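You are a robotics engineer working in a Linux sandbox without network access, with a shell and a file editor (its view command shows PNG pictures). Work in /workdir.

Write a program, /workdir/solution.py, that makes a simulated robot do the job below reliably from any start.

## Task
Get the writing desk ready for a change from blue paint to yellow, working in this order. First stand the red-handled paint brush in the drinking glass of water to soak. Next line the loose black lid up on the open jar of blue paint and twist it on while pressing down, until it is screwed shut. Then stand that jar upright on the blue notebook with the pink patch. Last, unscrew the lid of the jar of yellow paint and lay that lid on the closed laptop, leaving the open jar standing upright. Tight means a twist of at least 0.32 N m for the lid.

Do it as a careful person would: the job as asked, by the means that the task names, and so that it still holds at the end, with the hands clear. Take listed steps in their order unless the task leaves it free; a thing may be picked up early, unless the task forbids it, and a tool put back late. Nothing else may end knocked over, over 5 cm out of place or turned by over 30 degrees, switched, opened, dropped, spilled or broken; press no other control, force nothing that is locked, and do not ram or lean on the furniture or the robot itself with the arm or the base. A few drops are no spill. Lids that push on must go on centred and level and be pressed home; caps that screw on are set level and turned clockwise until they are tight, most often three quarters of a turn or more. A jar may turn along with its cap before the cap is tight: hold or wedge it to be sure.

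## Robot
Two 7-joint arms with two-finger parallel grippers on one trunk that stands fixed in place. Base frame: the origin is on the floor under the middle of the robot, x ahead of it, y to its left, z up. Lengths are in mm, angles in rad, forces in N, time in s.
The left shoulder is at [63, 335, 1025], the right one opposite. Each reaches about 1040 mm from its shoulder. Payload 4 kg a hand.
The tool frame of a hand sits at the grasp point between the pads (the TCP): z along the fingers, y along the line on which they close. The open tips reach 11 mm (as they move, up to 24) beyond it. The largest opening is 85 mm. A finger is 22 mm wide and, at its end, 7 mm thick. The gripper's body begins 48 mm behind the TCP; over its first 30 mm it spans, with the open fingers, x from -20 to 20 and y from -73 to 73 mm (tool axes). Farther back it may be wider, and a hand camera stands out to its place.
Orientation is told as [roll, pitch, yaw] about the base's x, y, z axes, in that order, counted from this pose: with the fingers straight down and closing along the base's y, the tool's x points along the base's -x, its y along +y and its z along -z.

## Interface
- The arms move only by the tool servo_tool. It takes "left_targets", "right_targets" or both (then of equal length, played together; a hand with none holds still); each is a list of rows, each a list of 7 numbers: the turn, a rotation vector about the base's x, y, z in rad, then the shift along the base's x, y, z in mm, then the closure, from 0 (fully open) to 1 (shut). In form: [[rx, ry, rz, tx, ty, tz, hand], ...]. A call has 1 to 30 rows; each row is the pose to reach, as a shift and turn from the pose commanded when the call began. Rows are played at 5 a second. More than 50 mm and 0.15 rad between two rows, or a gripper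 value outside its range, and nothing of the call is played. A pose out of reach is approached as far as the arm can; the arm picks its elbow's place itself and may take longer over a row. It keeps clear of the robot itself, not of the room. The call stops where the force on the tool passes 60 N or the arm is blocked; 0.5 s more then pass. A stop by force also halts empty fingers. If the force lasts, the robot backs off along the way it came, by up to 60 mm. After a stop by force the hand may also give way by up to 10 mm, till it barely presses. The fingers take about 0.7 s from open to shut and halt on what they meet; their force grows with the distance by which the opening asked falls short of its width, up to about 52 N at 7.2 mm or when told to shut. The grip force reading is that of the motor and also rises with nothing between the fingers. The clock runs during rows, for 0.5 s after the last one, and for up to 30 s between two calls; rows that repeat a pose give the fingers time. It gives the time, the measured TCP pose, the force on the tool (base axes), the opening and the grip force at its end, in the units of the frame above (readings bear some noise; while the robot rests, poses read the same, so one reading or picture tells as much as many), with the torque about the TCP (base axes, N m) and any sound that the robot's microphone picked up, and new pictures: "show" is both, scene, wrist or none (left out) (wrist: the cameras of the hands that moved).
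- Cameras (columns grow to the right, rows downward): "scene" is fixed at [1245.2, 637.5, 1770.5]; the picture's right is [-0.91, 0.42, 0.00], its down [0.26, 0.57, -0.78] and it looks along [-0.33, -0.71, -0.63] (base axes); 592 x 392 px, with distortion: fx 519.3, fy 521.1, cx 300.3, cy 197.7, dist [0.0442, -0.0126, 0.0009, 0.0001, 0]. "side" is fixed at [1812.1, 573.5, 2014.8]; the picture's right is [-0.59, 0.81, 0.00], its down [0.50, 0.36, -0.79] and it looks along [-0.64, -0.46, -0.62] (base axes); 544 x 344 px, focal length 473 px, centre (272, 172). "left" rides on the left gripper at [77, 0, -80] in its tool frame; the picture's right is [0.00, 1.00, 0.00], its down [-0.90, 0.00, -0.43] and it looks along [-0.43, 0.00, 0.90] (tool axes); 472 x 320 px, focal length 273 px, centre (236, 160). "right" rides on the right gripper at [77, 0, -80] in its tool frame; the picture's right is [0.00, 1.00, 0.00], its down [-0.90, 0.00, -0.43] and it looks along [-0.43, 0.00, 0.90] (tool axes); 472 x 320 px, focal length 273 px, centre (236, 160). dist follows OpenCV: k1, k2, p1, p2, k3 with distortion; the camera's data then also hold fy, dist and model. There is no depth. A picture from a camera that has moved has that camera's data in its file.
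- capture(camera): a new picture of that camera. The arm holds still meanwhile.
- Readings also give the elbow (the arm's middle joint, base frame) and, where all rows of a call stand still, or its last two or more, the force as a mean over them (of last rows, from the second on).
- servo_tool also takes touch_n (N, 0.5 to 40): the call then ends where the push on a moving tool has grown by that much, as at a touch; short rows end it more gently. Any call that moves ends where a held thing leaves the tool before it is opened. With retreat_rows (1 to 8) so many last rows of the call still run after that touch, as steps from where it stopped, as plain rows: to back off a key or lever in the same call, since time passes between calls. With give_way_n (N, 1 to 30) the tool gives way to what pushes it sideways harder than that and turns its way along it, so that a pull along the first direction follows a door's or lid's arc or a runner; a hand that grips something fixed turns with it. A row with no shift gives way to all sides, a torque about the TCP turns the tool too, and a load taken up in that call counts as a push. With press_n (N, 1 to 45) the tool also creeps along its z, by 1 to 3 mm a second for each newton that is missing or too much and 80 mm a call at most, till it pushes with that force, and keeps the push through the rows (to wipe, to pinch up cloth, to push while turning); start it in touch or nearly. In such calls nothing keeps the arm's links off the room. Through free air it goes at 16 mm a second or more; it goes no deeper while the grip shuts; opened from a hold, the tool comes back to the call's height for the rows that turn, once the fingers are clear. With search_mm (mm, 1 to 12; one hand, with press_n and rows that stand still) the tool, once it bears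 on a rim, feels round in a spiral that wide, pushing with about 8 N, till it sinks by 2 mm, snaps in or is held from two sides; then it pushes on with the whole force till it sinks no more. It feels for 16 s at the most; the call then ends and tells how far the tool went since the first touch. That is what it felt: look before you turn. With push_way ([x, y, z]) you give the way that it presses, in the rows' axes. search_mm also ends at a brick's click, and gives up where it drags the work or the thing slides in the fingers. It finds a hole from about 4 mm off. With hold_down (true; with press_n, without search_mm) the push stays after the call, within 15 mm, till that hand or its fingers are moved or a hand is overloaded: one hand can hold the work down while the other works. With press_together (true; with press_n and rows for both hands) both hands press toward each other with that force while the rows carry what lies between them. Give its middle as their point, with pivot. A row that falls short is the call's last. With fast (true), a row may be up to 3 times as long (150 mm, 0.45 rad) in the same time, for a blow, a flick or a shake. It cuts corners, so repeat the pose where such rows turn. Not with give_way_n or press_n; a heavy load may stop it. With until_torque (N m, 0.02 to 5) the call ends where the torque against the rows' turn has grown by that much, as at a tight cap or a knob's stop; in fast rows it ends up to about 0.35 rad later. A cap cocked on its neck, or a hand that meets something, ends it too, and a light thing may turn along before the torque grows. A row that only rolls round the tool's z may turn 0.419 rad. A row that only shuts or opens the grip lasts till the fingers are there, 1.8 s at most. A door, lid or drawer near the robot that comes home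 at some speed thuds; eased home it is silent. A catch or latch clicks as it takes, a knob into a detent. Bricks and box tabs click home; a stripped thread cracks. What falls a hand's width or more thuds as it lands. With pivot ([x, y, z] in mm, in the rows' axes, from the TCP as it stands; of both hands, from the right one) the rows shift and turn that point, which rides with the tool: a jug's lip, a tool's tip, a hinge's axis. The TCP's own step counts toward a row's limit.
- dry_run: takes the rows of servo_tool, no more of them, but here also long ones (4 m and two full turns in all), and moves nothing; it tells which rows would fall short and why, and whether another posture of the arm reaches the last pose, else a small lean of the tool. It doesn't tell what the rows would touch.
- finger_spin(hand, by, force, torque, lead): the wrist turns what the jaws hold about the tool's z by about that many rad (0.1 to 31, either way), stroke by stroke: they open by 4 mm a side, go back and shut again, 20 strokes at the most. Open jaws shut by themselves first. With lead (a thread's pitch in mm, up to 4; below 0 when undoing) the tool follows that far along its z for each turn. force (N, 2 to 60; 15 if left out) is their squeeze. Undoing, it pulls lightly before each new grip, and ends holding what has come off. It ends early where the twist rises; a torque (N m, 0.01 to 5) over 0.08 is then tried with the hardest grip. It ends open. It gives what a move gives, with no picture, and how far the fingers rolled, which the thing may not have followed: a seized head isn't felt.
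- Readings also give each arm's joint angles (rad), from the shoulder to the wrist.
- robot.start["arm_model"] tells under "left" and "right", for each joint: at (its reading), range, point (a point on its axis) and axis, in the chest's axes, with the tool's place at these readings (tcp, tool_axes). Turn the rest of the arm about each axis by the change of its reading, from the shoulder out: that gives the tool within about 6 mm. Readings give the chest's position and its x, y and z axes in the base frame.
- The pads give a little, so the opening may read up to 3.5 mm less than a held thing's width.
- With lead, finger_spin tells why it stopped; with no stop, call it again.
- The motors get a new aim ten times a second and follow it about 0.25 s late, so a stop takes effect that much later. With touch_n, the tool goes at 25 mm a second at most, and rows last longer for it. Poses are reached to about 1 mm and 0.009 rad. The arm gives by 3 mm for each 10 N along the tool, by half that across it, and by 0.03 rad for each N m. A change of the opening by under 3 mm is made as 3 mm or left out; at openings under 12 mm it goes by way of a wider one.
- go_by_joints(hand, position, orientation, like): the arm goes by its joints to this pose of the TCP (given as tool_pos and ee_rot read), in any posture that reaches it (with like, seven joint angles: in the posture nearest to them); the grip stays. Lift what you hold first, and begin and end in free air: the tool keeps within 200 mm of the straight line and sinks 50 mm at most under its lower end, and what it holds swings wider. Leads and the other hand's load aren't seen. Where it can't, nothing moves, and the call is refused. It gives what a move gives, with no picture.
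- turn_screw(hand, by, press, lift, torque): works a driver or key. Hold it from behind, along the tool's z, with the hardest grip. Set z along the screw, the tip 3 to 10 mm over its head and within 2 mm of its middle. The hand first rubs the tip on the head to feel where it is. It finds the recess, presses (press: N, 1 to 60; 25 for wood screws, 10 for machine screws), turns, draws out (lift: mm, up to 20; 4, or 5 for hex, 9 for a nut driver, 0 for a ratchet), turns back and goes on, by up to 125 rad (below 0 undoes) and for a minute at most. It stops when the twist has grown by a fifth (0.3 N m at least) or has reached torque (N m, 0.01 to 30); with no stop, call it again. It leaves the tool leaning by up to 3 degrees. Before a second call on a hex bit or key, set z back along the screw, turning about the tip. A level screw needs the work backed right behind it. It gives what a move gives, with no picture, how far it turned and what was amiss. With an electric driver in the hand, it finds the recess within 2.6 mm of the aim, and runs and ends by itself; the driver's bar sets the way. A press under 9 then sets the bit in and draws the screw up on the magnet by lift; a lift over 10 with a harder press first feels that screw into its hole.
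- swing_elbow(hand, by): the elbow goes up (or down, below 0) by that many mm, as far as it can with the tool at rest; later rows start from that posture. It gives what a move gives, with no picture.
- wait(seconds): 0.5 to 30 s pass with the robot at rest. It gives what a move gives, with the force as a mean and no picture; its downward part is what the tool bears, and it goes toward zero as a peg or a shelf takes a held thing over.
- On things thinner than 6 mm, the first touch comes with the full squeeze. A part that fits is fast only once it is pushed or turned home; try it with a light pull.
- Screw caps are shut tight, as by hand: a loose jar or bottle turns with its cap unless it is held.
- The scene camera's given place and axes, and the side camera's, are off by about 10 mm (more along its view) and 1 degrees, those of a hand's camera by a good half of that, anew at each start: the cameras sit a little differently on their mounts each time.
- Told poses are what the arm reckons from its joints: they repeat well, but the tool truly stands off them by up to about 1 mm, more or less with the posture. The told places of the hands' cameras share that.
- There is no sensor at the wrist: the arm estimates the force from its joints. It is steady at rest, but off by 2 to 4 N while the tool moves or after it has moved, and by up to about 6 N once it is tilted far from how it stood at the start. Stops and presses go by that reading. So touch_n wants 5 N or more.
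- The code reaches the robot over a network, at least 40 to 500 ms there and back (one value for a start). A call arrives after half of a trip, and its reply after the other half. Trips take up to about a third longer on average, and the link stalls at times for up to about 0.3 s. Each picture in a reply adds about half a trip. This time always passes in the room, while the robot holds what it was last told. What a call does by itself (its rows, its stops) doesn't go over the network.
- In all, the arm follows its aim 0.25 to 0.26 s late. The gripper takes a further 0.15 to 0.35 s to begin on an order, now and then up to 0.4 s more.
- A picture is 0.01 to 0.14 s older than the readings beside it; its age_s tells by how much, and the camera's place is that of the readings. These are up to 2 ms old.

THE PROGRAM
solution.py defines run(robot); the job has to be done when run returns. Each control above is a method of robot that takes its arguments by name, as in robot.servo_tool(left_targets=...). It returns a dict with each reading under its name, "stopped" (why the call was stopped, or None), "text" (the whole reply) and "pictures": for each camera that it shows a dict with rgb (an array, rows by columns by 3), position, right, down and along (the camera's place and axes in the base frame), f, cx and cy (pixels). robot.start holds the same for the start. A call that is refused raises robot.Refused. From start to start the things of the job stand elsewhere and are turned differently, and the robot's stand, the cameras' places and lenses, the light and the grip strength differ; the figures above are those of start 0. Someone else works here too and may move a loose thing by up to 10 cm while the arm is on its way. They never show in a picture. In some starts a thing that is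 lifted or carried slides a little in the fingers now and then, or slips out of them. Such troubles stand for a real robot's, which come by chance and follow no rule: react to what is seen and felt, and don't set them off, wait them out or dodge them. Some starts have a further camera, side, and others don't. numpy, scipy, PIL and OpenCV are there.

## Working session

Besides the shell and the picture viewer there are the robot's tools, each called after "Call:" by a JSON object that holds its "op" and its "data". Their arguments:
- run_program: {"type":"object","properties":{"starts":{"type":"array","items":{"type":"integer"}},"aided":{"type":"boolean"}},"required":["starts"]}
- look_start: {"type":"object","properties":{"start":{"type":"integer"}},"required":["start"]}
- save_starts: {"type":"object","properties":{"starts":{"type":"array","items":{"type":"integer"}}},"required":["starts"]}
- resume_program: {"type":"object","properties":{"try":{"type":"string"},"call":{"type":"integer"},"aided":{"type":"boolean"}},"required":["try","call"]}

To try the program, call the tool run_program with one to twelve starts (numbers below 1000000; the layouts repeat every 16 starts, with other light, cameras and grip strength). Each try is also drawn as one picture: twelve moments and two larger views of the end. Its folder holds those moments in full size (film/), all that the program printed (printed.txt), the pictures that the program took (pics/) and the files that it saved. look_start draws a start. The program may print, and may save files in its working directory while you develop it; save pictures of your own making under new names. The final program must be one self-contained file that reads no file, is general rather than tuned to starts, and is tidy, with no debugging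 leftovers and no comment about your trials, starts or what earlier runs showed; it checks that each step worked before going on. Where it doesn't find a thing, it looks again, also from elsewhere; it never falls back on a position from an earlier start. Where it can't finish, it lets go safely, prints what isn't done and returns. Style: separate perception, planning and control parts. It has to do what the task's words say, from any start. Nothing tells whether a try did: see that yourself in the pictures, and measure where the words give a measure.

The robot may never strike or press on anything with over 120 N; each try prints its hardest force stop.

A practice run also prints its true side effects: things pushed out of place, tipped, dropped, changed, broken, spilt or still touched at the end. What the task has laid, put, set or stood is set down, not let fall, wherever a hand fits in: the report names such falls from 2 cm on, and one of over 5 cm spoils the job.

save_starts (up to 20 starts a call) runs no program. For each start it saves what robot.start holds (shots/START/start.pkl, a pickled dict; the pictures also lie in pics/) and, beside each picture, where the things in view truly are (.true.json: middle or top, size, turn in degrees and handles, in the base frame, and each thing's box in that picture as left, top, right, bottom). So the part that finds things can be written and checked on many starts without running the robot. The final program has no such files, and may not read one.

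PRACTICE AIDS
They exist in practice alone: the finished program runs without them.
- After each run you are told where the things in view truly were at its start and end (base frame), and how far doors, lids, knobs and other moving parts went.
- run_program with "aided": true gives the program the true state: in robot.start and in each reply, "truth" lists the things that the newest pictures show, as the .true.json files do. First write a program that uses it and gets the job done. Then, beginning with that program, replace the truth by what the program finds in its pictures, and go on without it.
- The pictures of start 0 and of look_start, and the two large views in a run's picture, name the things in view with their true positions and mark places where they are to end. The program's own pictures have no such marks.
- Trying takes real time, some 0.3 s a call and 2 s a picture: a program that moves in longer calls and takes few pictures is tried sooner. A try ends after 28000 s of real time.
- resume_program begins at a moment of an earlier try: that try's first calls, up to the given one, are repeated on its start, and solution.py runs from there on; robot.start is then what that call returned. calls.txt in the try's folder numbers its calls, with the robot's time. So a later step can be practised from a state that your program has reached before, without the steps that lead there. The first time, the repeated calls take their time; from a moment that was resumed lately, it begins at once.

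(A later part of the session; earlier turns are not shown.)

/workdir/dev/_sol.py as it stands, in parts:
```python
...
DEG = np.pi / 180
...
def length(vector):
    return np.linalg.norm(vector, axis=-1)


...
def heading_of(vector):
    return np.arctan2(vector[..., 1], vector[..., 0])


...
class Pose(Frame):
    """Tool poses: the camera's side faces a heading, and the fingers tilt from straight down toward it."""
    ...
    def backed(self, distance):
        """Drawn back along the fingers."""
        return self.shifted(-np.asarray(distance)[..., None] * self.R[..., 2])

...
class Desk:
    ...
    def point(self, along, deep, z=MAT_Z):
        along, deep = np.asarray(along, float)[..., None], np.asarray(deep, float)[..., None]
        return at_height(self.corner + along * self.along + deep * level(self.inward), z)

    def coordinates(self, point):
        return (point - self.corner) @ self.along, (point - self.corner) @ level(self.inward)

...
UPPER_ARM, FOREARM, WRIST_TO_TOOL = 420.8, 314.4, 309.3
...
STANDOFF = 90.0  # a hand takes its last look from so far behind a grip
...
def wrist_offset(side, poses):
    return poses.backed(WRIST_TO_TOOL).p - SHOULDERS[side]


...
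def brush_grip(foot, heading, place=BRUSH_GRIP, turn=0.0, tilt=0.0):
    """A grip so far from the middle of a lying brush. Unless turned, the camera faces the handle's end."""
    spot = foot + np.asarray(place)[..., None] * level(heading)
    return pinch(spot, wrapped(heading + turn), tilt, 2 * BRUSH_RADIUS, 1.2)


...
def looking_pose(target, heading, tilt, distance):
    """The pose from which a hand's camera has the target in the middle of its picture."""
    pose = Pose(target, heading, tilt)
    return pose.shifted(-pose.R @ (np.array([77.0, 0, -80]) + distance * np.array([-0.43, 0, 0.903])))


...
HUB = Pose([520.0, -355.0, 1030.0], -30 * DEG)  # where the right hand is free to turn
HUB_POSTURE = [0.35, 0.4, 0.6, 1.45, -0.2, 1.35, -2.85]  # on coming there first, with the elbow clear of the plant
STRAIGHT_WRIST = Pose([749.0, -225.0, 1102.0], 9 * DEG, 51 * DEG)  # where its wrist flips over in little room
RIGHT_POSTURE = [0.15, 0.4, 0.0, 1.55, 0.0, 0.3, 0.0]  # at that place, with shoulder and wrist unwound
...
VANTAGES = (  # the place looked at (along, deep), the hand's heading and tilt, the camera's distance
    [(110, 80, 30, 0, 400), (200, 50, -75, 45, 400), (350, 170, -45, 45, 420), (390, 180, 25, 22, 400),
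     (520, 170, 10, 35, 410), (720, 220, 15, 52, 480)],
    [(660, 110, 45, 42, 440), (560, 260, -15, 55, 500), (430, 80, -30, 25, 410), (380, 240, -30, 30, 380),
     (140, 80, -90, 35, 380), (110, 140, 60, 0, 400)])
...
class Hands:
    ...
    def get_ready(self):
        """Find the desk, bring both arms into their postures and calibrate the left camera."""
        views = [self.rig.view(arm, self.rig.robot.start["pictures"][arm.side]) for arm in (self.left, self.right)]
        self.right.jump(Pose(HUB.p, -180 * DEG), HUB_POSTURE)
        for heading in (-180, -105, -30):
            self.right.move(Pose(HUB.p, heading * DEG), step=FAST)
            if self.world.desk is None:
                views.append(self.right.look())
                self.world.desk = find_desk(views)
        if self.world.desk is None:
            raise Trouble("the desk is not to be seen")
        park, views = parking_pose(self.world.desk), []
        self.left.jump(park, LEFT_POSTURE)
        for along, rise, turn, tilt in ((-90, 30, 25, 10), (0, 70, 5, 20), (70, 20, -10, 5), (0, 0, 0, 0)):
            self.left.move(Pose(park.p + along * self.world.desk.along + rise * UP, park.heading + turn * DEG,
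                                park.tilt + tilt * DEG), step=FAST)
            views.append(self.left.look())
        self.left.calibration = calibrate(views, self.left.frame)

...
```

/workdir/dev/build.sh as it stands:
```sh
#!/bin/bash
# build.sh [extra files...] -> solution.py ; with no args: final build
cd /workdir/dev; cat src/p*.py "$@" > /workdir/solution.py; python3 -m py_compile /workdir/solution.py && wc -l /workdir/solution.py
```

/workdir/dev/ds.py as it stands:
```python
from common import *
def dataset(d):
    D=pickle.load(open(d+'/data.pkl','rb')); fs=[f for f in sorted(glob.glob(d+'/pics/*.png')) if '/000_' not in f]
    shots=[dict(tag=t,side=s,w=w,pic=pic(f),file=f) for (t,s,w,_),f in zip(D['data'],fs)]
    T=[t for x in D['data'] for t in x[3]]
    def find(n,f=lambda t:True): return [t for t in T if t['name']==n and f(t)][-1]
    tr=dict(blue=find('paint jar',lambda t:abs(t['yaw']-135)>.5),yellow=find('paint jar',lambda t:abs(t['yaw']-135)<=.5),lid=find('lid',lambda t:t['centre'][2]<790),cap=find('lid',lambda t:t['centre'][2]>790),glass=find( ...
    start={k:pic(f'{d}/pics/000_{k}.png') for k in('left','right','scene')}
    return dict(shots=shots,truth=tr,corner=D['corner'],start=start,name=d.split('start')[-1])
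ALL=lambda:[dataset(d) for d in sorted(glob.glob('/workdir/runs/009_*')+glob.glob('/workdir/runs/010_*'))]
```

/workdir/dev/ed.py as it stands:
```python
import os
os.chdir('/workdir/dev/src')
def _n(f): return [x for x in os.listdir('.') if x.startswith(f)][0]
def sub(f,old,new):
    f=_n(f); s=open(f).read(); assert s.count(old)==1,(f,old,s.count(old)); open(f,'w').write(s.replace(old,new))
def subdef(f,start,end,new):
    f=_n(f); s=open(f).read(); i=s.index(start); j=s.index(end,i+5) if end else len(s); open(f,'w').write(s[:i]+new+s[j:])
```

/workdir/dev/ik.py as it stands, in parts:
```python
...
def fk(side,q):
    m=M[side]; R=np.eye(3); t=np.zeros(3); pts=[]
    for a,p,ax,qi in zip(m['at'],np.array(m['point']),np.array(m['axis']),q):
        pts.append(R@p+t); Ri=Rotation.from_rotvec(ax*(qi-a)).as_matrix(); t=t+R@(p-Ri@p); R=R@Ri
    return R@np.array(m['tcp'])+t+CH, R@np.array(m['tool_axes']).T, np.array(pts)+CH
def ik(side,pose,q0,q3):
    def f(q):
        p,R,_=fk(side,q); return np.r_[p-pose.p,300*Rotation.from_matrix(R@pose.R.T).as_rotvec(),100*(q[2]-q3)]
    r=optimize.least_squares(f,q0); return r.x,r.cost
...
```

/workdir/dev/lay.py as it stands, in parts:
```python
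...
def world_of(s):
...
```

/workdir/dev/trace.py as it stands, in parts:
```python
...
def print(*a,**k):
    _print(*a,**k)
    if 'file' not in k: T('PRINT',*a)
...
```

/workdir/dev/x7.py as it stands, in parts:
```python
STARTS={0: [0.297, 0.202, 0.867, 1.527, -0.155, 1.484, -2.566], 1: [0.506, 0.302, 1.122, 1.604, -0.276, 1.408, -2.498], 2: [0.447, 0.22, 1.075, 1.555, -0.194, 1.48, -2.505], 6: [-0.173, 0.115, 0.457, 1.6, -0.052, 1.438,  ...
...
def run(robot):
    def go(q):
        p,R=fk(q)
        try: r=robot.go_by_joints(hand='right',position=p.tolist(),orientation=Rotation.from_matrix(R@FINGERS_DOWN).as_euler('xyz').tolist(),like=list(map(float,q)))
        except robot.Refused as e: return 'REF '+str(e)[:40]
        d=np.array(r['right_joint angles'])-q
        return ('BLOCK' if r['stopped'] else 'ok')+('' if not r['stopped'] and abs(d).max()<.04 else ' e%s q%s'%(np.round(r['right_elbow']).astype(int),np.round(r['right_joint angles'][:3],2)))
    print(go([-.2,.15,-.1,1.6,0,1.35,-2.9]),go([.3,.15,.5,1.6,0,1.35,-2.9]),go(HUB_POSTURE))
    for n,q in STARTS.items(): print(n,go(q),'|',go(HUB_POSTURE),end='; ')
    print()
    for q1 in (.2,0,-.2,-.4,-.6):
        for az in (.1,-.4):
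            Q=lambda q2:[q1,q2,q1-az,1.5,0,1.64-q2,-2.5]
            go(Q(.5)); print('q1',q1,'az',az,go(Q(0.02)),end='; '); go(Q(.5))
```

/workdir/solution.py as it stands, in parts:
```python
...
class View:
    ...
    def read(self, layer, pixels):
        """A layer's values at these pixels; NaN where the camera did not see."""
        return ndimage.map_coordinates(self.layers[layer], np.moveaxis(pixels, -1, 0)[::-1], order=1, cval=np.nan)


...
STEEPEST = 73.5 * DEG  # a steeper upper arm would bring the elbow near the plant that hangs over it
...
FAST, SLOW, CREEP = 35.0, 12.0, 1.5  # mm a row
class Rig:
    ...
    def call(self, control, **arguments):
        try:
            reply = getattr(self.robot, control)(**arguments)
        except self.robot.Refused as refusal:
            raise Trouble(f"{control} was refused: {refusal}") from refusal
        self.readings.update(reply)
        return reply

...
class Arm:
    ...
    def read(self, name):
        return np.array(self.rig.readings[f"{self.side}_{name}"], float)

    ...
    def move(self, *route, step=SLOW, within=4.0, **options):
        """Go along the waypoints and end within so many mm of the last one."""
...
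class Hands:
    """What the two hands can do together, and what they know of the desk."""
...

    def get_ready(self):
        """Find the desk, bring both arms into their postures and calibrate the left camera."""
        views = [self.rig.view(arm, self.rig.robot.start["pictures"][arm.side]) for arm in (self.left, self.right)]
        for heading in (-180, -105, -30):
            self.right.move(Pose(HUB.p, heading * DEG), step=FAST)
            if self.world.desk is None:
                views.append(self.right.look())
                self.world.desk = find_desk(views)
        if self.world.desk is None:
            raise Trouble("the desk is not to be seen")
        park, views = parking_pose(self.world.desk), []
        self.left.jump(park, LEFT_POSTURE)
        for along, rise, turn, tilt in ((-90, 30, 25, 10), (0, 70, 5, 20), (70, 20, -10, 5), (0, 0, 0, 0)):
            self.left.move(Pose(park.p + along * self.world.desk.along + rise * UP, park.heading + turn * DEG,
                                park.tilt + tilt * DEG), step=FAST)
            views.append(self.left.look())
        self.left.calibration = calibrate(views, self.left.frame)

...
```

```bash
cd /workdir/dev; cat common.py | head -60; cat mock.py | head -80; grep -n "def find_desk" -A48 src/p2_perception.py; cat ik.py
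```

```text
import pickle, json, glob, os, numpy as np, cv2
def load(s): return pickle.load(open(f'/workdir/shots/{s}/start.pkl','rb'))
def truth(s):
    out=[]
    for f in sorted(glob.glob(f'/workdir/shots/{s}/pics/*.true.json')):
        for t in json.load(open(f))['things']:
            k=(t['name'],tuple(t.get('centre',t.get('top'))))
            if k not in [o[0] for o in out]: out.append((k,t))
    return [o[1] for o in out]
def sheet(ims,cols,path,scale=1):
    h=max(i.shape[0] for i in ims); w=max(i.shape[1] for i in ims)
    rows=(len(ims)+cols-1)//cols
    S=np.zeros((rows*h,cols*w,3),np.uint8)
    for k,i in enumerate(ims):
        if i.ndim==2: i=np.dstack([i]*3)
        S[k//cols*h:k//cols*h+i.shape[0],k%cols*w:k%cols*w+i.shape[1]]=i
    if scale!=1: S=cv2.resize(S,None,fx=scale,fy=scale,interpolation=cv2.INTER_CUBIC)
    cv2.imwrite(path,S[...,::-1])
def pic(path):
    d=json.load(open(path[:-4]+'.json')); 
    for k in('position','right','down','along'): d[k]=np.array(d[k])
    d['rgb']=cv2.imread(path)[...,::-1].copy(); return d
def proj(c,P):
    P=np.asarray(P,float)-c['position']; z=P@c['along']
    x,y=P@c['right']/z,P@c['down']/z
    if 'dist' in c:
        k1,k2,p1,p2,_=c['dist']; r=x*x+y*y; g=1+k1*r+k2*r*r
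        x,y=x*g+2*p1*x*y+p2*(r+2*x*x), y*g+p1*(r+2*y*y)+2*p2*x*y
    return np.stack([c['cx']+c['f']*x,c['cy']+c.get('fy',c['f'])*y],-1)
def ortho(c,o,a,b,ar,br,res=1.0,grid=None,gamma=1):
    A,Bb=np.meshgrid(np.arange(ar[0],ar[1],res),np.arange(br[0],br[1],res))
    P=np.array(o)+A[...,None]*np.array(a)+Bb[...,None]*np.array(b)
    uv=proj(c,P).astype(np.float32)-0.5
    im=cv2.remap(c['rgb'],uv[...,0],uv[...,1],cv2.INTER_CUBIC)
    if gamma!=1: im=(255*(im/255.)**gamma).astype(np.uint8)
    if grid:
        for x in range(int(np.ceil(ar[0]/grid))*grid,int(ar[1]),grid):
            i=int((x-ar[0])/res); im[:,i]=im[:,i]*0.6+np.array([0,100,0]); cv2.putText(im,str(x),(i+1,10),0,0.33,(255,255,0),1)
        for y in range(int(np.ceil(br[0]/grid))*grid,int(br[1]),grid):
            i=int((y-br[0])/res); im[i]=im[i]*0.6+np.array([0,100,0]); cv2.putText(im,str(y),(1,i-1),0,0.33,(255,255,0),1)
    return im
"""kinematic stand-in: python3 mock.py [-d] N...   (planning and job logic only; -d adds drops and moved things)"""
from lay import *
import _sol, time, dataclasses
S=_sol
def mock(seed,disturb):
    r=np.random.default_rng(seed+1000); W0=world_of(seed if seed<1000 else seed%16); W0.desk=W0.desk if seed<1000 else Desk(W0.desk.corner+r.normal(0,3,3)*(1,1,0),W0.desk.inward+r.normal(0,.5*DEG)); D=W0.desk; log=[]; st=dict(W=W0,turn=0.,pull=0,n=0,surveys=0,events=[])
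    ab=lambda p:'(%d,%d)'%tuple(D.coordinates(p))
    class Robot:
        Refused=ZeroDivisionError
        start={'pictures':{'left':0,'right':0}}
        F={'left':Frame([543.2,-13.6,1064.3],FINGERS_DOWN),'right':Frame([414.3,-475.9,1098.],FINGERS_DOWN)}; w={'left':85.,'right':85.}; held={'left':0,'right':0}
        def rep(s):
            o={'stopped':None}
            for k,f in s.F.items(): o.update({k+'_tool_pos':f.p,k+'_ee_rot':Rotation.from_matrix(f.R@FINGERS_DOWN).as_euler('xyz'),k+'_grip_width':s.w[k],k+'_ft_force':np.zeros(3),k+'_ft_torque':np.array([0,0,1.*(st['turn']<=-4.5)]),k+'_joint angles':np.ones(7)})
            return o
        def servo_tool(s,left_targets=None,right_targets=None,**o):
            k='left' if left_targets else 'right'; rows=np.array(left_targets or right_targets); f=s.F[k]; st['n']+=1
            d=np.diff(np.r_[np.zeros((1,7)),rows],axis=0); assert len(rows)<=30 and length(d[:,3:6]).max()<=50 and length(d[:,:3]).max()<.2,(length(d[:,3:6]).max(),length(d[:,:3]).max())
            s.F[k]=f=Frame(f.p+rows[-1,3:6]+r.normal(0,.3,3)*(abs(rows[-1,:6]).max()>0),Rotation.from_rotvec(rows[-1,:3]).as_matrix()@f.R)
            if length(f.p-WRIST_TO_TOOL*f.R[:,2]-SHOULDERS[k])>739: log.append('REACH')
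            s.w[k]=85*(1-rows[-1,6]) if rows[-1,6]<1 else s.held[k]
            H=job.hands
            if disturb and k=='right' and H.load and s.held[k] and len(rows)>3 and len(st['events'])<2 and r.random()<.12*len(rows)/10:
                s.held[k]=s.w[k]=0; drop(H); return {**s.rep(),'stopped':'stopped: lost'}
            return s.rep()
        def go_by_joints(s,hand,position,orientation,like):
            s.F[hand]=Frame(position,Rotation.from_euler('xyz',orientation).as_matrix()@FINGERS_DOWN); return s.rep()
    def clear(W,name,p,R):
        return all(apart(p,getattr(W,n))>R+BULK[n][0]+2 for n in BULK if n!=name and getattr(W,n) is not None) and open_desk(D,p,R*.8) and all(abs(s.inset(p))>R for s in(W.notebook,W.laptop))
    def drop(H):
        W=H.world; n=H.load.name; f=H.right.frame
        for i in range(300):
            if n=='brush':
                m=f.to_base(H.load.points).mean(0)+r.normal(0,15+i,3); m=at_height(m,W.surface(m)); b=brush_at(m,H.right.pose.heading+r.normal(0,.5))
                if open_desk(D,m,30) and D.coordinates(b.at([0,240]))[1].max()<400 and all(apart(brush_points(b),getattr(W,k)).min()>BULK[k][0]+4 for k in BULK if getattr(W,k) is not None) and not (open_desk(D,b.at([240]))==0).any(): break
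            else:
                m=f.to_base(H.load.foot)+r.normal(0,(10 if n=='lid' else 2)+i/5,3); b=m=at_height(m,W.surface(m))
                if clear(W,n,m,BULK[n][0]): break
        st['fix']=(n,b); st['events'].append(1); log.append(f'DROP {n}{ab(m)}'+(f'h{b.heading/DEG:.0f}' if n=='brush' else ''))
    R=Robot(); R.start.update(R.rep()); job=Job(R)
    def things(views,before):
        W=st['W'] if st['surveys']==0 else before; st['surveys']+=1
        W=dataclasses.replace(W)
        if 'fix' in st: setattr(W,*st.pop('fix'))
        elif W.brush.standing and 'lean' not in st:
            st['lean']=h=W.brush.heading+r.normal(0,.2); tip=W.glass+9*UP-20*level(h); W.brush=Brush(tip,tip+240*unit(W.glass+125*UP+35*level(h)-tip)); log.append(f'lean{h/DEG:.0f}')
        if seed>=1000 and st['surveys']==1:
            for n in BULK: setattr(W,n,getattr(W,n)+r.normal(0,1.5,3)*(1,1,0))
            W.laptop.top=W.laptop.top+r.normal(0,2,3)*(1,1,0)
        if disturb and st['surveys']<4 and 'moved' not in st and r.random()<.3:
            n=r.choice([k for k in BULK if getattr(W,k) is not None and not(k=='glass' and W.brush.standing)])
            for i in range(100):
                p=getattr(W,n)+r.uniform(50,100)*level(r.uniform(0,7))
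                if clear(W,n,p,BULK[n][0]+10) and W.surface(p)==p[2] and apart(brush_points(W.brush),p).min()>50: setattr(W,n,p); st['moved']=1; log.append(f'MOVED {n}{ab(p)}'); break
        for n in BULK:
            if getattr(W,n) is not None: setattr(W,n,getattr(W,n)+r.normal(0,.5,3)*(1,1,0))
        return W
    class V:
        def __init__(s,*a): s.picture=s.blockers=None
    S.View=V; Rig.view=lambda *a:V(); Arm.look=lambda s:V(); S.calibrate=lambda *a:1; S.find_desk=lambda v:D; S.find_things=things
    S.find_again=lambda v,W,n:getattr(W,n)+r.normal(0,.5,3)*(1,1,0); S.find_brush_again=lambda v,b:b; S.find_held_brush=lambda v0,v,h,b:b; S.glass_change=lambda *a:0
    def grasp(s,width,tol=0): R.held[s.side]=width; s.open_to(0.)
    def down(s,h): s.play([[0,0,0,0,0,z,s.closure] for z in np.linspace(0,h-s.pose.p[2],3)]); return 0
    def twist(s,axis,angle,**o):
        if angle<0 and st['turn']+angle<-4.5: st['turn']=-4.5; return True
        st['turn']+=angle; tw(s,axis,angle); return False
    def creep(s,rise,**o):
        if not o: return False
        if st.get('pulled')!=st['surveys']: st['pulled']=st['surveys']; return True
        s.play([[0,0,0,0,0,rise,1]]); st['turn']=0; return False
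    Arm.grasp=grasp; Arm.touch_down=down; Arm.twist=twist; Arm.creep=creep
    def release(H,o):
        if H.load and H.load.name=='brush' and H.right.holding and H.right.pose.p[2]<860:
            P=H.right.frame.to_base(H.load.points); m=at_height(P.mean(0),H.world.surface(P.mean(0))); H.world.brush=brush_at(m,heading_of(P[-1]-P[0])); log.append(f'laid{ab(m)}h{H.world.brush.heading/DEG:.0f}')
        REL(H,o)
    Hands.release=release
    def pc(W,n,*a):
        c=PC(W,n,*a)
        if c: log.append(f'[{n[:4]} {c.handle.grip.__name__[:-5]} t{c.grip.tilt/DEG:.0f} z{c.route[0].p[2]-c.grip.p[2]:.0f}>{ab(c.route[-1].p)}]')
        return c
331:def find_desk(views):
332-    corners = [600.0, -250.0, DESK_Z] + square_grid(600, 6)
333-    found = find(views, DESK, corners, apart(corners, np.array([350.0, -500.0, 0.0])) < 280)
334-    return found and Desk(*found)
335-
336-
337-def look_of(world, name):
338-    if name in world.capped:
339-        return CAPPED_JAR
340-    return {"blue_jar": BLUE_JAR, "yellow_jar": YELLOW_JAR, "lid": LID, "glass": GLASS}[name]
341-
342-
343-def find_again(views, world, name):
344-    """The foot of a round thing that is about where it was, or None."""
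345-    found = find_near(views, look_of(world, name), getattr(world, name), 0.0, 8.0)
346-    return found and found[0]
347-
348-
349-def glass_change(before, after, glass):
350-    """The share of the glass's silhouette that differs between two views from one pose."""
351-    corners = before.project(glass + corners_of(np.array([[(-1, -1, 0), (1, 1, 1)]]))[0] * (50, 50, GLASS_HEIGHT))
352-    pixels = np.stack(np.meshgrid(*map(np.arange, corners.min(0), corners.max(0))), -1)
353-    then, now = before.read("tint", pixels), after.read("tint", pixels)
354-    return np.sum((abs(now - then) > 0.6) & (after.read("red", pixels) < 0.1)) / max(np.sum(then > 0.6), 1)
355-
356-
357-def brush_at(foot, heading):
358-    middle, half = foot + BRUSH_RADIUS * UP, BRUSH_LENGTH / 2 * level(heading)
359-    return Brush(middle - half, middle + half)
360-
361-
362-def find_brush_again(views, brush):
363-    """A brush that lies about where it did, or None."""
364-    found = find_near(views, BRUSH, brush.foot, brush.heading, 18.0)
365-    return found and brush_at(*found)
366-
367-
368-def find_held_brush(before, after, hand, held):
369-    """How the brush lies between the fingers of the other hand, in that tool's frame; or None.
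370-
371-    So thin a thing shows best by what has turned redder since an earlier view from the same pose.
372-    """
373-    facing = np.sign(hand.to_own(after.camera.p)[1])
374-    plane = Frame(np.zeros(3), np.array([[1, 0, 0], [0, 0, facing], [0, -facing, 0]]))
375-    flat, view = held.mapped(plane.to_own), after.seen_in(hand).seen_in(plane)
376-    view.layers = {"red": ramp(after.layers["ruddy"] - before.layers["ruddy"], 0.04, 0.4)}
377-    middle = at_height(flat.at(BRUSH_LENGTH / 2), -BRUSH_RADIUS)
378-    feet = middle + square_grid(BRUSH.reach + 70, 2.0)
379-    found = find([view], BRUSH, feet, apart(feet, middle) < 70, flat.heading + np.arange(-60, 61, 2) * DEG)
from lib import *
M=load(0)['arm_model']; CH=np.array(load(0)['chest position'])
def fk(side,q):
    m=M[side]; R=np.eye(3); t=np.zeros(3); pts=[]
    for a,p,ax,qi in zip(m['at'],np.array(m['point']),np.array(m['axis']),q):
        pts.append(R@p+t); Ri=Rotation.from_rotvec(ax*(qi-a)).as_matrix(); t=t+R@(p-Ri@p); R=R@Ri
    return R@np.array(m['tcp'])+t+CH, R@np.array(m['tool_axes']).T, np.array(pts)+CH
def ik(side,pose,q0,q3):
    def f(q):
        p,R,_=fk(side,q); return np.r_[p-pose.p,300*Rotation.from_matrix(R@pose.R.T).as_rotvec(),100*(q[2]-q3)]
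    r=optimize.least_squares(f,q0); return r.x,r.cost
if __name__=='__main__':
    print(np.array(M['left']['range']).T); print(fk('left',M['left']['at'])[:2])
    np.set_printoptions(precision=2)
    for s in(0,5,9,10):
      from lay import world_of
      W=world_of(s)
      for a,b in((510,90),(330,70)):
        P=holding_grip(W.desk.point(a,b),-45*DEG); print(s,P.p)
        for q3 in(-1.2,-.8,-.4,0,.4,.8):
            q,c=ik('left',P,[0.3,1.4,q3,1.1,0.4,-.8,3.0],q3); print('  ',q,round(c,2),fk('left',q)[2][3].round())
```

```bash
cd /workdir; cat runs/061*/printed.txt | cut -c1-2500; ls runs | tail -12; ls shots | wc -l
```

```text
BLOCK e[ 150 -355 1435] q[-0.22  0.22 -0.12] ok ok
0 ok | ok; 1 ok | ok; 2 ok | ok; 6 ok | BLOCK e[ 165 -325 1432] q[0.11 0.24 0.54]; 7 BLOCK e[ 178 -338 1429] q[-0.01  0.28  0.58] | ok; 9 ok | BLOCK e[ 162 -316 1433] q[0.2  0.24 0.59]; 10 ok | BLOCK e[ 163 -319 1433] q[0.17 0.24 0.57]; 7045 ok e[  56 -334 1446] q[-0.37 -0.01  0.14] | ok; 7061 ok | ok; 7077 ok | ok; 7093 ok | ok; 7109 ok | ok; 7125 ok | ok; 7141 ok | ok; 7173 BLOCK e[ 173 -312 1430] q[0.22 0.26 0.63] | ok; 7189 BLOCK e[ 172 -302 1430] q[0.3  0.26 0.77] | ok; 7205 ok | ok; 7221 ok | ok; 7317 ok | ok; 7333 BLOCK e[ 175 -311 1429] q[0.22 0.27 0.63] | ok; 7349 ok e[  79 -338 1445] q[-0.14  0.04  0.4 ] | ok; 
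q1 0.2 az 0.1 ok e[  68 -334 1446] q[0.24 0.01 0.14]; q1 0.2 az -0.4 ok; q1 0 az 0.1 ok; q1 0 az -0.4 ok e[  70 -336 1445] q[0.04 0.02 0.44]; q1 -0.2 az 0.1 ok; q1 -0.2 az -0.4 ok e[  68 -337 1445] q[-0.15  0.02  0.25]; q1 -0.4 az 0.1 ok e[  61 -337 1446] q[-0.34  0.01 -0.44]; q1 -0.4 az -0.4 ok; q1 -0.6 az 0.1 ok e[  59 -337 1446] q[-0.52  0.01 -0.62]; q1 -0.6 az -0.4 ok e[  62 -337 1446] q[-0.54  0.02 -0.13]; 
056_start6157
056_start6163
056_start6190
057_start6105
058_start7001
058_start7026
058_start7045
058_start7062
058_start7080
058_start7103
060_start7045
061_start7045
36
```

```bash
cd /workdir/dev; cat lay.py; cat lib.py; python3 - <<E
from lay import *
np.set_printoptions(precision=1,suppress=True)
D5=world_of(5).desk
for P in ([172,-365,1475],[140,-420,1475]):
  a,b=D5.coordinates(np.array(P,float)); print(a,b)
  for s in range(16):
    D=world_of(s).desk; p=D.point(a,b); print(s,D.corner,round(D.inward/DEG,1),p[:2], 'r',round(float(length(p[:2]-(57,-335)))),'az',round(float(heading_of(p-(57,-335,0))),2))
E
```

```text
from lib import *
def world_of(s):
    T=truth(s%16); f=lambda n,g=lambda t:True:[t for t in T if t['name']==n and g(t)]
    C=lambda t,z=761.:at_height(t.get('centre',t.get('top')),z)
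    nb=f('notebook')[0]; desk=Desk(np.zeros(3),-45*DEG); desk.corner=at_height(C(nb)-120*desk.along-135*level(desk.inward),760)
    lap=f('laptop')[0]; W=World(desk,Slab(C(nb,772),(nb['yaw']-90)*DEG,NOTEBOOK_SIZE),Slab(C(lap,778),lap['yaw']*DEG,LAPTOP_SIZE))
    W.glass=C((f('drinking glass')+f('water glass')+[dict(centre=[825,-371,0])])[0]); W.lid=desk.point(280,81); W.yellow_jar=desk.point(510,90)
    W.blue_jar=C([t for t in f('paint jar') if apart(C(t),W.yellow_jar)>10][0]); W.brush=Brush(desk.point(75,-42,776.2),desk.point(75,198,776.2)); W.capped=frozenset(['yellow_jar'])
    r=np.random.default_rng(s)
    while s>=16:
        W.glass=desk.point(r.uniform(315,505),r.uniform(120,285)); W.blue_jar=desk.point(r.uniform(330,510),r.uniform(50,305))
        if min(apart(W.glass,W.blue_jar),apart(W.glass,W.yellow_jar),apart(W.glass,W.lid))>98 and min(apart(W.blue_jar,W.yellow_jar),apart(W.blue_jar,W.lid))>74 and W.laptop.inset(W.glass)<-60 and W.laptop.inset(W.blue_jar)<-48: break
    return W
def plan_all(W,tag=''):
    import time
    t=time.time(); ab=lambda p:'(%d,%d)'%tuple(int(round(float(x))) for x in W.desk.coordinates(p))
    sc=lambda c,n:f'[{n} {c.handle.grip.__name__[:-5]} h{c.grip.heading/DEG:.0f} t{c.grip.tilt/DEG:.0f} z{c.route[0].p[2]-c.grip.p[2]:.0f}>{ab(c.foot)}]'
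    ss=lambda st:f'(H{st.hold.heading/DEG-135:.0f} t{st.tilt/DEG:.0f} {st.sweep[0]/DEG:.0f}..{st.sweep[1]/DEG:.0f})'
    park=(parking_pose(W.desk),78); O=lambda *n:Obstacles(W,n,park)
    o=f'{tag} g{ab(W.glass)} b{ab(W.blue_jar)}'
    def carry(name,cost,tag,g=None):
        nonlocal o
        c=plan_carry(W,name,cost,O(name),g)
        if c: o+=sc(c,tag); c.foot=c.grip.to_own(getattr(W,name)); c.foot=c.route[-1].to_base(c.foot); c.foot[2]=W.surface(c.foot); setattr(W,name,c.foot)
        return c
    def station(name,tilts):
        fetch=lambda:plan_station(W,name,tilts) or(carry(name,lambda f:station_costs(W,name,tilts,f),'fetch') and plan_station(W,name,tilts))
        st=fetch()
        if not st and W.lid is not None and carry('lid',lambda f:slab_costs(W.notebook,f),'clear'): st=fetch()
        if not st and not W.brush.standing and carry('glass',lambda f:glass_costs(W,name,f),'GLASS'): st=fetch()
        return st
    try:
        st=station('blue_jar',[0.]); o+=ss(st)
        h=plan_lean(W,W.brush.mapped(brush_grip(W.brush.foot,W.brush.heading).to_own),O('brush','glass')); tip=W.glass+9*UP-20*level(h); W.brush=Brush(tip,tip+240*unit(W.glass+125*UP+35*level(h)-tip))
        o+=f' lean{h/DEG:.0f}'
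        st=station('blue_jar',[0.]); o+=ss(st); W.lid=None; W.capped|={'blue_jar'}
        carry('blue_jar',lambda f:slab_costs(W.notebook,f),'shelve').foot
        need=tilt_for_laptop(W); tilts=sorted(np.arange(0,37,6)*DEG,key=lambda t:(t<need,t)); st=station('yellow_jar',tilts); o+=f' need{need/DEG:.0f}'+ss(st)
        W.lid=lid_on(W.yellow_jar)+20*UP; g=lid_grip(W.lid,st.sweep[1],st.tilt)
        c=carry('lid',lambda f:slab_costs(W.laptop,f),'lay',g)
        if not c:
            carry('lid',lambda f:regrip_costs(W,f),'regrip',g).foot; c=carry('lid',lambda f:slab_costs(W.laptop,f),'lay')
        o+=f' in{W.laptop.inset(c.foot):.0f}'
    except (Trouble,AttributeError) as e: o+=f' FAIL {e}'
    print(o,round(time.time()-t),flush=True)
if __name__=='__main__':
    import sys
    for s in map(int,sys.argv[1:]): plan_all(world_of(s),s)
import glob,sys,types
src=''.join(open(f).read() for f in sorted(glob.glob('/workdir/dev/src/p*.py')))
open('/workdir/dev/_sol.py','w').write(src)
from _sol import *
from ds import *
np.set_printoptions(precision=1,suppress=True,linewidth=170)
CAM=Frame([76.9,0,-78.9],np.array([[0,1,0],[-0.9026,0,-0.4305],[-0.4305,0,0.9026]]).T)
def hand_of(c):
    R=np.stack([c['right'],c['down'],c['along']],-1)@CAM.R.T; return Frame(c['position']-R@CAM.p,R)
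def view(c,w=85,mount=None):
    return View(c,list(hand_of(c).to_base(corners_of(hand_boxes(w)[:7]))),mount)
-16.471608769003684 -149.96403281817868
0 [ 360.7 -530.4  760. ] -45.0 [ 243. -436.] r 212 az -0.5
1 [ 360.7 -530.4  760. ] -45.0 [ 243. -436.] r 212 az -0.5
2 [ 360.7 -530.4  760. ] -45.0 [ 243. -436.] r 212 az -0.5
3 [ 325.7 -495.4  760. ] -45.0 [ 208. -401.] r 165 az -0.41
4 [ 395.7 -495.4  760. ] -45.0 [ 278. -401.] r 231 az -0.29
5 [ 289.7 -459.4  760. ] -45.0 [ 172. -365.] r 119 az -0.26
6 [ 360.7 -530.4  760. ] -45.0 [ 243. -436.] r 212 az -0.5
7 [ 360.7 -530.4  760. ] -45.0 [ 243. -436.] r 212 az -0.5
8 [ 360.7 -530.4  760. ] -45.0 [ 243. -436.] r 212 az -0.5
9 [ 395.7 -495.4  760. ] -45.0 [ 278. -401.] r 231 az -0.29
10 [ 360.7 -530.4  760. ] -45.0 [ 243. -436.] r 212 az -0.5
11 [ 360.7 -530.4  760. ] -45.0 [ 243. -436.] r 212 az -0.5
12 [ 360.7 -530.4  760. ] -45.0 [ 243. -436.] r 212 az -0.5
13 [ 395.7 -495.4  760. ] -45.0 [ 278. -401.] r 231 az -0.29
14 [ 325.7 -495.4  760. ] -45.0 [ 208. -401.] r 165 az -0.41
15 [ 395.7 -495.4  760. ] -45.0 [ 278. -401.] r 231 az -0.29
-77.98989873223331 -133.7005768508881
0 [ 360.7 -530.4  760. ] -45.0 [ 211. -491.] r 219 az -0.79
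1 [ 360.7 -530.4  760. ] -45.0 [ 211. -491.] r 219 az -0.79
2 [ 360.7 -530.4  760. ] -45.0 [ 211. -491.] r 219 az -0.79
3 [ 325.7 -495.4  760. ] -45.0 [ 176. -456.] r 170 az -0.79
4 [ 395.7 -495.4  760. ] -45.0 [ 246. -456.] r 224 az -0.57
5 [ 289.7 -459.4  760. ] -45.0 [ 140. -420.] r 119 az -0.8
6 [ 360.7 -530.4  760. ] -45.0 [ 211. -491.] r 219 az -0.79
7 [ 360.7 -530.4  760. ] -45.0 [ 211. -491.] r 219 az -0.79
8 [ 360.7 -530.4  760. ] -45.0 [ 211. -491.] r 219 az -0.79
9 [ 395.7 -495.4  760. ] -45.0 [ 246. -456.] r 224 az -0.57
10 [ 360.7 -530.4  760. ] -45.0 [ 211. -491.] r 219 az -0.79
11 [ 360.7 -530.4  760. ] -45.0 [ 211. -491.] r 219 az -0.79
12 [ 360.7 -530.4  760. ] -45.0 [ 211. -491.] r 219 az -0.79
13 [ 395.7 -495.4  760. ] -45.0 [ 246. -456.] r 224 az -0.57
14 [ 325.7 -495.4  760. ] -45.0 [ 176. -456.] r 170 az -0.79
15 [ 395.7 -495.4  760. ] -45.0 [ 246. -456.] r 224 az -0.57
```

```bash
cd /workdir/dev; python3 - <<E
from ik import *
np.set_printoptions(precision=2,suppress=True)
for P in ([375,-440,1085],[385,-440,1085],[390,-430,1075],[380,-420,1075]):
  for q3 in (1.2,1.3,1.4,1.5):
    q,c=ik('right',Pose(np.array(P,float),-180*DEG),[0.95,0.15,1.5,1.7,-0.15,1.43,-2.57],q3); print(P,q,round(c,2),fk('right',q)[2][3].round())
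for q3 in (.4,.6,.8,1.0):
    q,c=ik('right',Pose(HUB.p,-180*DEG),HUB_POSTURE,q3); print(q,round(c,2),fk('right',q)[2][3].round())
E
grep -n "^[0-9]" /workdir/runs/058_start7026/calls.txt | head -5; head -c 900 /workdir/runs/058_start7026/calls.txt
```

```text
[375, -440, 1085] [ 0.76  0.07  1.2   1.7  -0.07  1.41 -2.7 ] 0.0 [  92. -312. 1444.]
[375, -440, 1085] [ 0.84  0.08  1.3   1.7  -0.08  1.42 -2.67] 0.0 [  95. -306. 1444.]
[375, -440, 1085] [ 0.91  0.11  1.4   1.71 -0.1   1.42 -2.64] 0.0 [  99. -297. 1443.]
[375, -440, 1085] [ 0.97  0.14  1.5   1.71 -0.14  1.43 -2.59] 0.0 [ 107. -282. 1440.]
[385, -440, 1085] [ 0.73  0.12  1.2   1.68 -0.11  1.42 -2.66] 0.0 [ 107. -301. 1442.]
[385, -440, 1085] [ 0.8   0.14  1.3   1.68 -0.13  1.43 -2.62] 0.0 [ 112. -291. 1441.]
[385, -440, 1085] [ 0.86  0.17  1.4   1.68 -0.17  1.43 -2.58] 0.0 [ 119. -279. 1439.]
[385, -440, 1085] [ 0.9   0.22  1.5   1.68 -0.22  1.45 -2.51] 0.0 [ 129. -262. 1434.]
[390, -430, 1075] [ 0.75  0.13  1.2   1.7  -0.13  1.39 -2.67] 0.0 [ 112. -295. 1441.]
[390, -430, 1075] [ 0.81  0.16  1.3   1.7  -0.15  1.4  -2.63] 0.0 [ 117. -285. 1439.]
[390, -430, 1075] [ 0.87  0.19  1.4   1.7  -0.19  1.41 -2.58] 0.0 [ 124. -271. 1437.]
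[390, -430, 1075] [ 0.91  0.24  1.5   1.7  -0.24  1.42 -2.52] 0.0 [ 134. -253. 1432.]
[380, -420, 1075] [ 0.83  0.07  1.2   1.73 -0.07  1.38 -2.75] 0.0 [  92. -310. 1444.]
[380, -420, 1075] [ 0.9   0.09  1.3   1.74 -0.08  1.38 -2.73] 0.0 [  94. -303. 1443.]
[380, -420, 1075] [ 0.97  0.11  1.4   1.74 -0.11  1.39 -2.7 ] 0.0 [  98. -293. 1442.]
[380, -420, 1075] [ 1.02  0.15  1.5   1.74 -0.15  1.4  -2.64] 0.0 [ 105. -277. 1440.]
[ 0.21  0.39  0.4   1.45 -0.15  1.34 -2.94] 0.0 [ 219. -302. 1413.]
[ 0.34  0.41  0.6   1.45 -0.23  1.35 -2.87] 0.0 [ 223. -279. 1409.]
[ 0.46  0.44  0.8   1.46 -0.32  1.37 -2.79] 0.0 [ 229. -254. 1403.]
[ 0.57  0.5   1.    1.46 -0.42  1.41 -2.7 ] 0.0 [ 238. -227. 1392.]
1:1 2.8 s servo_tool
2:2 2.8 s capture
3:3 6.8 s servo_tool
4:4 9.6 s servo_tool
5:5 23.2 s go_by_joints
1 2.8 s servo_tool
2 2.8 s capture
3 6.8 s servo_tool
4 9.6 s servo_tool
5 23.2 s go_by_joints
6 24.0 s servo_tool
7 25.4 s servo_tool
8 25.4 s capture
9 26.9 s servo_tool
10 26.9 s capture
11 28.4 s servo_tool
12 28.4 s capture
13 29.8 s servo_tool
14 30.0 s capture
15 32.4 s servo_tool
16 33.3 s servo_tool
17 33.4 s capture
18 35.8 s servo_tool
19 35.9 s capture
20 40.3 s servo_tool
21 40.4 s capture
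22 42.0 s servo_tool
23 42.1 s capture
24 45.2 s servo_tool
25 45.2 s capture
26 47.5 s servo_tool
27 47.6 s capture
28 48.8 s servo_tool
29 48.9 s capture
30 60.9 s servo_tool
31 63.1 s servo_tool
32 63.2 s capture
33 67.7 s servo_tool
34 68.4 s servo_tool
35 70.5 s servo_tool
36 71.3 s servo_tool
37 72.6 s servo_tool
38 73.6 s servo_tool
39 74.7 s servo_tool
40 75.5 s servo_tool
41 76.2 s servo_tool
42 77.2 s servo_tool
43 78.6 s servo_tool
44 80.8 s servo_tool
45 82.0 s servo_tool
46 84
```

```bash
cd /workdir/dev; python3 - <<'E'
from ed import *
sub('p5','''HUB_POSTURE = [0.35, 0.4, 0.6, 1.45, -0.2, 1.35, -2.85]  # on coming there first, with the elbow clear of the plant
''','''HUB_POSTURE = [0.45, 0.45, 0.8, 1.45, -0.3, 1.35, -2.8]  # on coming there first
DRAWN_IN = Pose([385.0, -440.0, 1085.0], -180 * DEG)  # from here the upper arm leans out beside the hanging plant
DRAWN_IN_POSTURE = [0.8, 0.15, 1.3, 1.7, -0.15, 1.45, -2.6]
''')
sub('p5','''    def get_ready(self):
''','''    def reach_out(self, tries=3):
        """Bring the right hand to the hub. An upper arm too steep to pass under the plant swings aside first."""
        try:
            if self.right.read("joint angles")[1] < np.pi / 2 - STEEPEST:
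                self.right.jump(DRAWN_IN, DRAWN_IN_POSTURE)
            self.right.jump(Pose(HUB.p, DRAWN_IN.heading), HUB_POSTURE)
        except Trouble:
            if tries == 1:
                raise
            self.reach_out(tries - 1)

    def get_ready(self):
''')
sub('p5','''        self.right.jump(Pose(HUB.p, -180 * DEG), HUB_POSTURE)
        for heading in (-180, -105, -30):
''','''        self.reach_out()
        for heading in (-180, -105, -30):
''')
E
python3 - <<'E'
s=open('/workdir/dev/x7.py').read()
s=s[:s.index("    print(go([-.2,.15")]+'''    H=Hands(robot); J=Arm.jump
    def jump(a,pose,like):
        try: J(a,pose,like)
        except Trouble as t: print('  TROUBLE',t,a.read('elbow').round(),a.read('joint angles')[:3].round(2)); raise
    Arm.jump=jump
    H.reach_out(); print(H.right.read('joint angles').round(2),H.right.read('elbow').round())
    more={'a':[-.3,.12,.3,1.7,0,1.32,-2.5],'b':[.35,.275,.9,1.5,-.2,1.45,-2.5],'c':[-.2,.3,.4,1.5,-.1,1.37,-2.5]}
    for n,q in {**STARTS,**more}.items():
        if q[1]<.29: a=go(DRAWN_IN_POSTURE)
        else: a=''
        b=go(q); H.rig.call('wait',seconds=.5); H.reach_out(); print(n,a,b,H.right.read('joint angles')[:3].round(2),end='; ')
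    print()
    for h in (-105,-30): H.right.move(Pose(HUB.p,h*DEG),step=FAST); print(H.right.read('joint angles').round(2),H.right.read('elbow').round())
'''
open('/workdir/dev/x8.py','w').write(s)
E
./build.sh x8.py
```

```text
1885 /workdir/solution.py
```

Call:
{"op": "resume_program", "data": {"try": "058_start7045", "call": 1}}

```text
start 7045: the program ran to its end; ended at 284 s after 155 calls; force stops 0; side effects: none; picture: runs/062_start7045/film.png
truly, at the start (base frame, mm): paint brush middle [398.0, -462.0, 776.0], turned -135.0 degrees; water glass top [714.0, -416.0, 770.0], turned 89.0 degrees; paint jar middle [639.0, -337.0, 795.0], turned -148.0 degrees; notebook middle [470.0, -470.0, 766.0], turned 138.0 degrees; paint jar middle [715.0, -163.0, 795.0], turned 135.0 degrees; laptop middle [916.0, -237.0, 766.0], turned -136.0 degrees; desk lamp arm middle [551.0, -667.0, 1034.0], turned to -0.3 degrees (shut -10.0, open 80.0); desk lamp head middle [613.0, -611.0, 1223.0], turned to 0.0 degrees (shut -50.0, open 10.0); potted snake plant middle [304.0, -776.0, 895.0], turned 135.0 degrees; desk lamp switch middle [527.0, -599.0, 795.0], turned to -0.0 degrees (shut 0.0, open 50.0); charm drawing middle [497.0, -808.0, 1009.0], turned 171.0 degrees; charm drawing middle [496.0, -808.0, 1145.0], turned 171.0 degrees; stone middle [234.0, -742.0, 807.0], turned 171.0 degrees; desk lamp middle [547.0, -625.0, 789.0], turned 135.0 degrees; lid middle [545.0, -318.0, 769.0], turned 134.0 degrees; charm drawing middle [495.0, -807.0, 1284.0], turned 171.0 degrees
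truly, at the end (base frame, mm): paint brush middle [398.0, -462.0, 776.0], turned -135.0 degrees; water glass top [714.0, -416.0, 770.0], turned 89.0 degrees; paint jar middle [639.0, -337.0, 795.0], turned -148.0 degrees; notebook middle [470.0, -470.0, 766.0], turned 138.0 degrees; paint jar middle [715.0, -163.0, 795.0], turned 135.0 degrees; laptop middle [916.0, -237.0, 766.0], turned -136.0 degrees; lid middle [545.0, -318.0, 769.0], turned 134.0 degrees; drinking glass middle [714.0, -416.0, 823.0], turned 89.0 degrees; desk lamp arm middle [551.0, -667.0, 1034.0], turned to -0.3 degrees (shut -10.0, open 80.0); desk lamp head middle [613.0, -611.0, 1223.0], turned to 0.0 degrees (shut -50.0, open 10.0); desk lamp switch middle [527.0, -599.0, 795.0], turned to -0.0 degrees (shut 0.0, open 50.0); lid middle [715.0, -163.0, 826.0], turned 135.0 degrees; binder clip jaw middle [781.0, -542.0, 1139.0], turned to -0.0 degrees (shut 0.0, open 30.0); binder clip middle [807.0, -523.0, 1135.0], turned 135.0 degrees; binder clip jaw middle [804.0, -520.0, 1139.0], turned to -0.0 degrees (shut 0.0, open 30.0); brush pen middle [856.0, -508.0, 995.0], turned -135.0 degrees
truly, parts that move: desk lamp arm turns from -10 (shut) to 80 (open) degrees: -0.3 at the start, -0.3 to -0.3 on the way, -0.3 at the end; desk lamp head turns from -50 (shut) to 10 (open) degrees: 0 at the start, 0 to 0 on the way, 0 at the end; desk lamp switch turns from 0 (shut) to 50 (open) degrees: -0 at the start, -0 to -0 on the way, -0 at the end; binder clip jaw turns from 0 (shut) to 30 (open) degrees: -0 at the start, -0 to -0 on the way, -0 at the end; binder clip jaw turns from 0 (shut) to 30 (open) degrees: -0 at the start, -0 to -0 on the way, -0 at the end; binder clip jaw turns from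 0 (shut) to 30 (open) degrees: -0 at the start, -0 to -0 on the way, -0 at the end
  TROUBLE the right hand was stopped (right hand): the arm was blocked (upper arm on something outside); the commanded pose is now the measured one [ 158. -323. 1434.] [0.13 0.23 0.37]
  TROUBLE the right hand was stopped (right hand): the arm was blocked (upper arm on something outside); the commanded pose is now the measured one [ 156. -311. 1434.] [0.26 0.22 0.56]
[ 0.47  0.45  0.81  1.46 -0.32  1.38 -2.78] [ 229. -253. 1402.]
0 ok ok [0.46 0.45 0.8 ]; 1  ok [0.46 0.44 0.81]; 2 ok ok [0.46 0.44 0.8 ]; 6 ok ok e[ 111 -343 1442] q[-0.13  0.12  0.5 ] [0.47 0.44 0.81]; 7  ok [0.46 0.44 0.8 ]; 9 ok ok [0.47 0.44 0.81]; 10 ok ok e[ 116 -335 1442] q[0.03 0.13 0.59] [0.47 0.44 0.81]; 7045 ok ok e[  57 -335 1446] q[-0.26 -0.01  0.24] [0.46 0.44 0.8 ]; 7061 ok ok [0.46 0.44 0.81]; 7077 ok ok [0.46 0.44 0.81]; 7093  ok [0.46 0.44 0.8 ]; 7109 ok ok [0.46 0.44 0.8 ]; 7125 ok ok [0.46 0.44 0.8 ]; 7141  ok [0.47 0.45 0.81]; 7173 ok ok [0.47 0.45 0.81]; 7189 ok ok [0.46 0.44 0.8 ]; 7205 ok ok e[  87 -336 1445] q[0.01 0.06 0.52] [0.47 0.44 0.81]; 7221  ok [0.47 0.44 0.81]; 7317  ok [0.47 0.44 0.81]; 7333 ok ok [0.47 0.45 0.81]; 7349 ok ok e[  81 -336 1445] q[0.01 0.04 0.55] [0.46 0.45 0.81]; a ok ok [0.46 0.44 0.8 ]; b ok ok [0.47 0.44 0.81]; c  ok [0.46 0.44 0.8 ]; 
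[ 0.27  0.4   0.5   1.45 -0.19  1.34 -1.6 ] [ 221. -292. 1412.]
[ 0.09  0.38  0.22  1.44 -0.08  1.33 -0.39] [ 216. -321. 1415.]
```

```bash
cd /workdir/dev; cp final_v5.py ../solution.py
```

```text
(no output)
```

```bash
cd /workdir/dev; python3 - <<'E'
from ed import *
sub('p5','''            if self.right.read("joint angles")[1] < np.pi / 2 - STEEPEST:
''','''            if self.right.read("joint angles")[1] < PLANT_LEAN:
''')
sub('p5','''DRAWN_IN = Pose(''','''PLANT_LEAN = 0.25  # an upper arm that leans less than this has its elbow as high as the hanging plant
DRAWN_IN = Pose(''')
sub('p5','''leans out beside the hanging plant''','''leans out beside the plant''')
E
python3 - <<'E'
from lay import *
def slope(P):
    w=wrist_offset('right',P); s=length(w); return (np.arcsin(w[...,2]/s)+np.arccos((UPPER_ARM**2+s**2-FOREARM**2)/(2*UPPER_ARM*s)))/DEG, heading_of(w)
for s in (0,3,4,5):
    W=world_of(s); print(s,[ '%.1f/%.1f'%slope(looking_pose(W.desk.point(a,d),h*DEG,t*DEG,r)) for V in VANTAGES for a,d,h,t,r in V], 'hub %.1f'%slope(HUB)[0],'straight %.1f'%slope(STRAIGHT_WRIST)[0], 'brush %.1f/%.1f'%slope(brush_grip(W.brush.foot,W.brush.heading).backed(STANDOFF)))
E
nproc; tail -22 mock.py
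```

```text
0 ['58.9/-0.2', '63.9/0.6', '65.8/0.4', '49.2/-0.2', '58.2/0.0', '55.4/0.1', '45.9/-0.1', '67.4/0.3', '58.2/0.3', '54.3/0.0', '65.0/0.2', '57.5/-0.3'] hub 68.7 straight 67.3 brush 55.0/-0.5
3 ['64.9/-0.2', '64.8/0.7', '67.6/0.5', '55.8/-0.1', '62.8/0.1', '59.4/0.2', '51.8/-0.0', '69.8/0.4', '61.6/0.3', '58.9/0.1', '68.0/0.3', '63.7/-0.2'] hub 68.7 straight 67.3 brush 60.3/-0.5
4 ['54.7/-0.2', '58.0/0.6', '60.0/0.5', '43.4/-0.1', '53.0/0.1', '50.0/0.1', '39.3/-0.0', '61.9/0.4', '51.4/0.3', '48.7/0.1', '59.6/0.3', '53.3/-0.2'] hub 68.7 straight 67.3 brush 53.1/-0.4
5 ['70.5/-0.1', '65.1/0.8', '68.8/0.6', '61.6/-0.1', '66.8/0.2', '63.0/0.2', '57.0/0.1', '71.5/0.6', '64.4/0.4', '63.1/0.2', '70.5/0.4', '69.4/-0.1'] hub 68.7 straight 67.3 brush 65.4/-0.4
2
        REL(H,o)
    Hands.release=release
    def pc(W,n,*a):
        c=PC(W,n,*a)
        if c: log.append(f'[{n[:4]} {c.handle.grip.__name__[:-5]} t{c.grip.tilt/DEG:.0f} z{c.route[0].p[2]-c.grip.p[2]:.0f}>{ab(c.route[-1].p)}]')
        return c
    def pt(side,start,goal,*a):
        t=time.process_time()
        try: w=PT(side,start,goal,*a)
        except Trouble: log.append(f'NOWAY {side} {start.knot.round(1)} {goal.knot.round(1)}'); raise
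        t=time.process_time()-t; L=length(np.diff(np.r_[[start.p],w.p],axis=0)).sum()-length(goal.p-start.p)
        if t>4 or L>300: log.append(f'(way {side[0]}{"L" if len(a)>2 else ""} {t:.0f}s +{L:.0f})')
        return w
    S.plan_carry=pc; S.plan_travel=pt; S.print=lambda s:log.append('<'+s.split(': ')[-1][:44]+'>') if log.count('<'+s.split(': ')[-1][:44]+'>')<2 else 0
    t=time.time()
    try: job.work(); log.append('DONE')
    except Trouble as e: job.give_up(e); log.append('FAILED')
    print(seed,'L%d'%(seed%16),'g'+ab(W0.glass),'b'+ab(W0.blue_jar),*log,f'{time.time()-t:.0f}s',flush=True)
REL=Hands.release; PC,PT,tw=S.plan_carry,S.plan_travel,Arm.twist
if __name__=='__main__':
    for s in sys.argv[1:]:
        if s!='-d': mock(int(s),'-d' in sys.argv)
```

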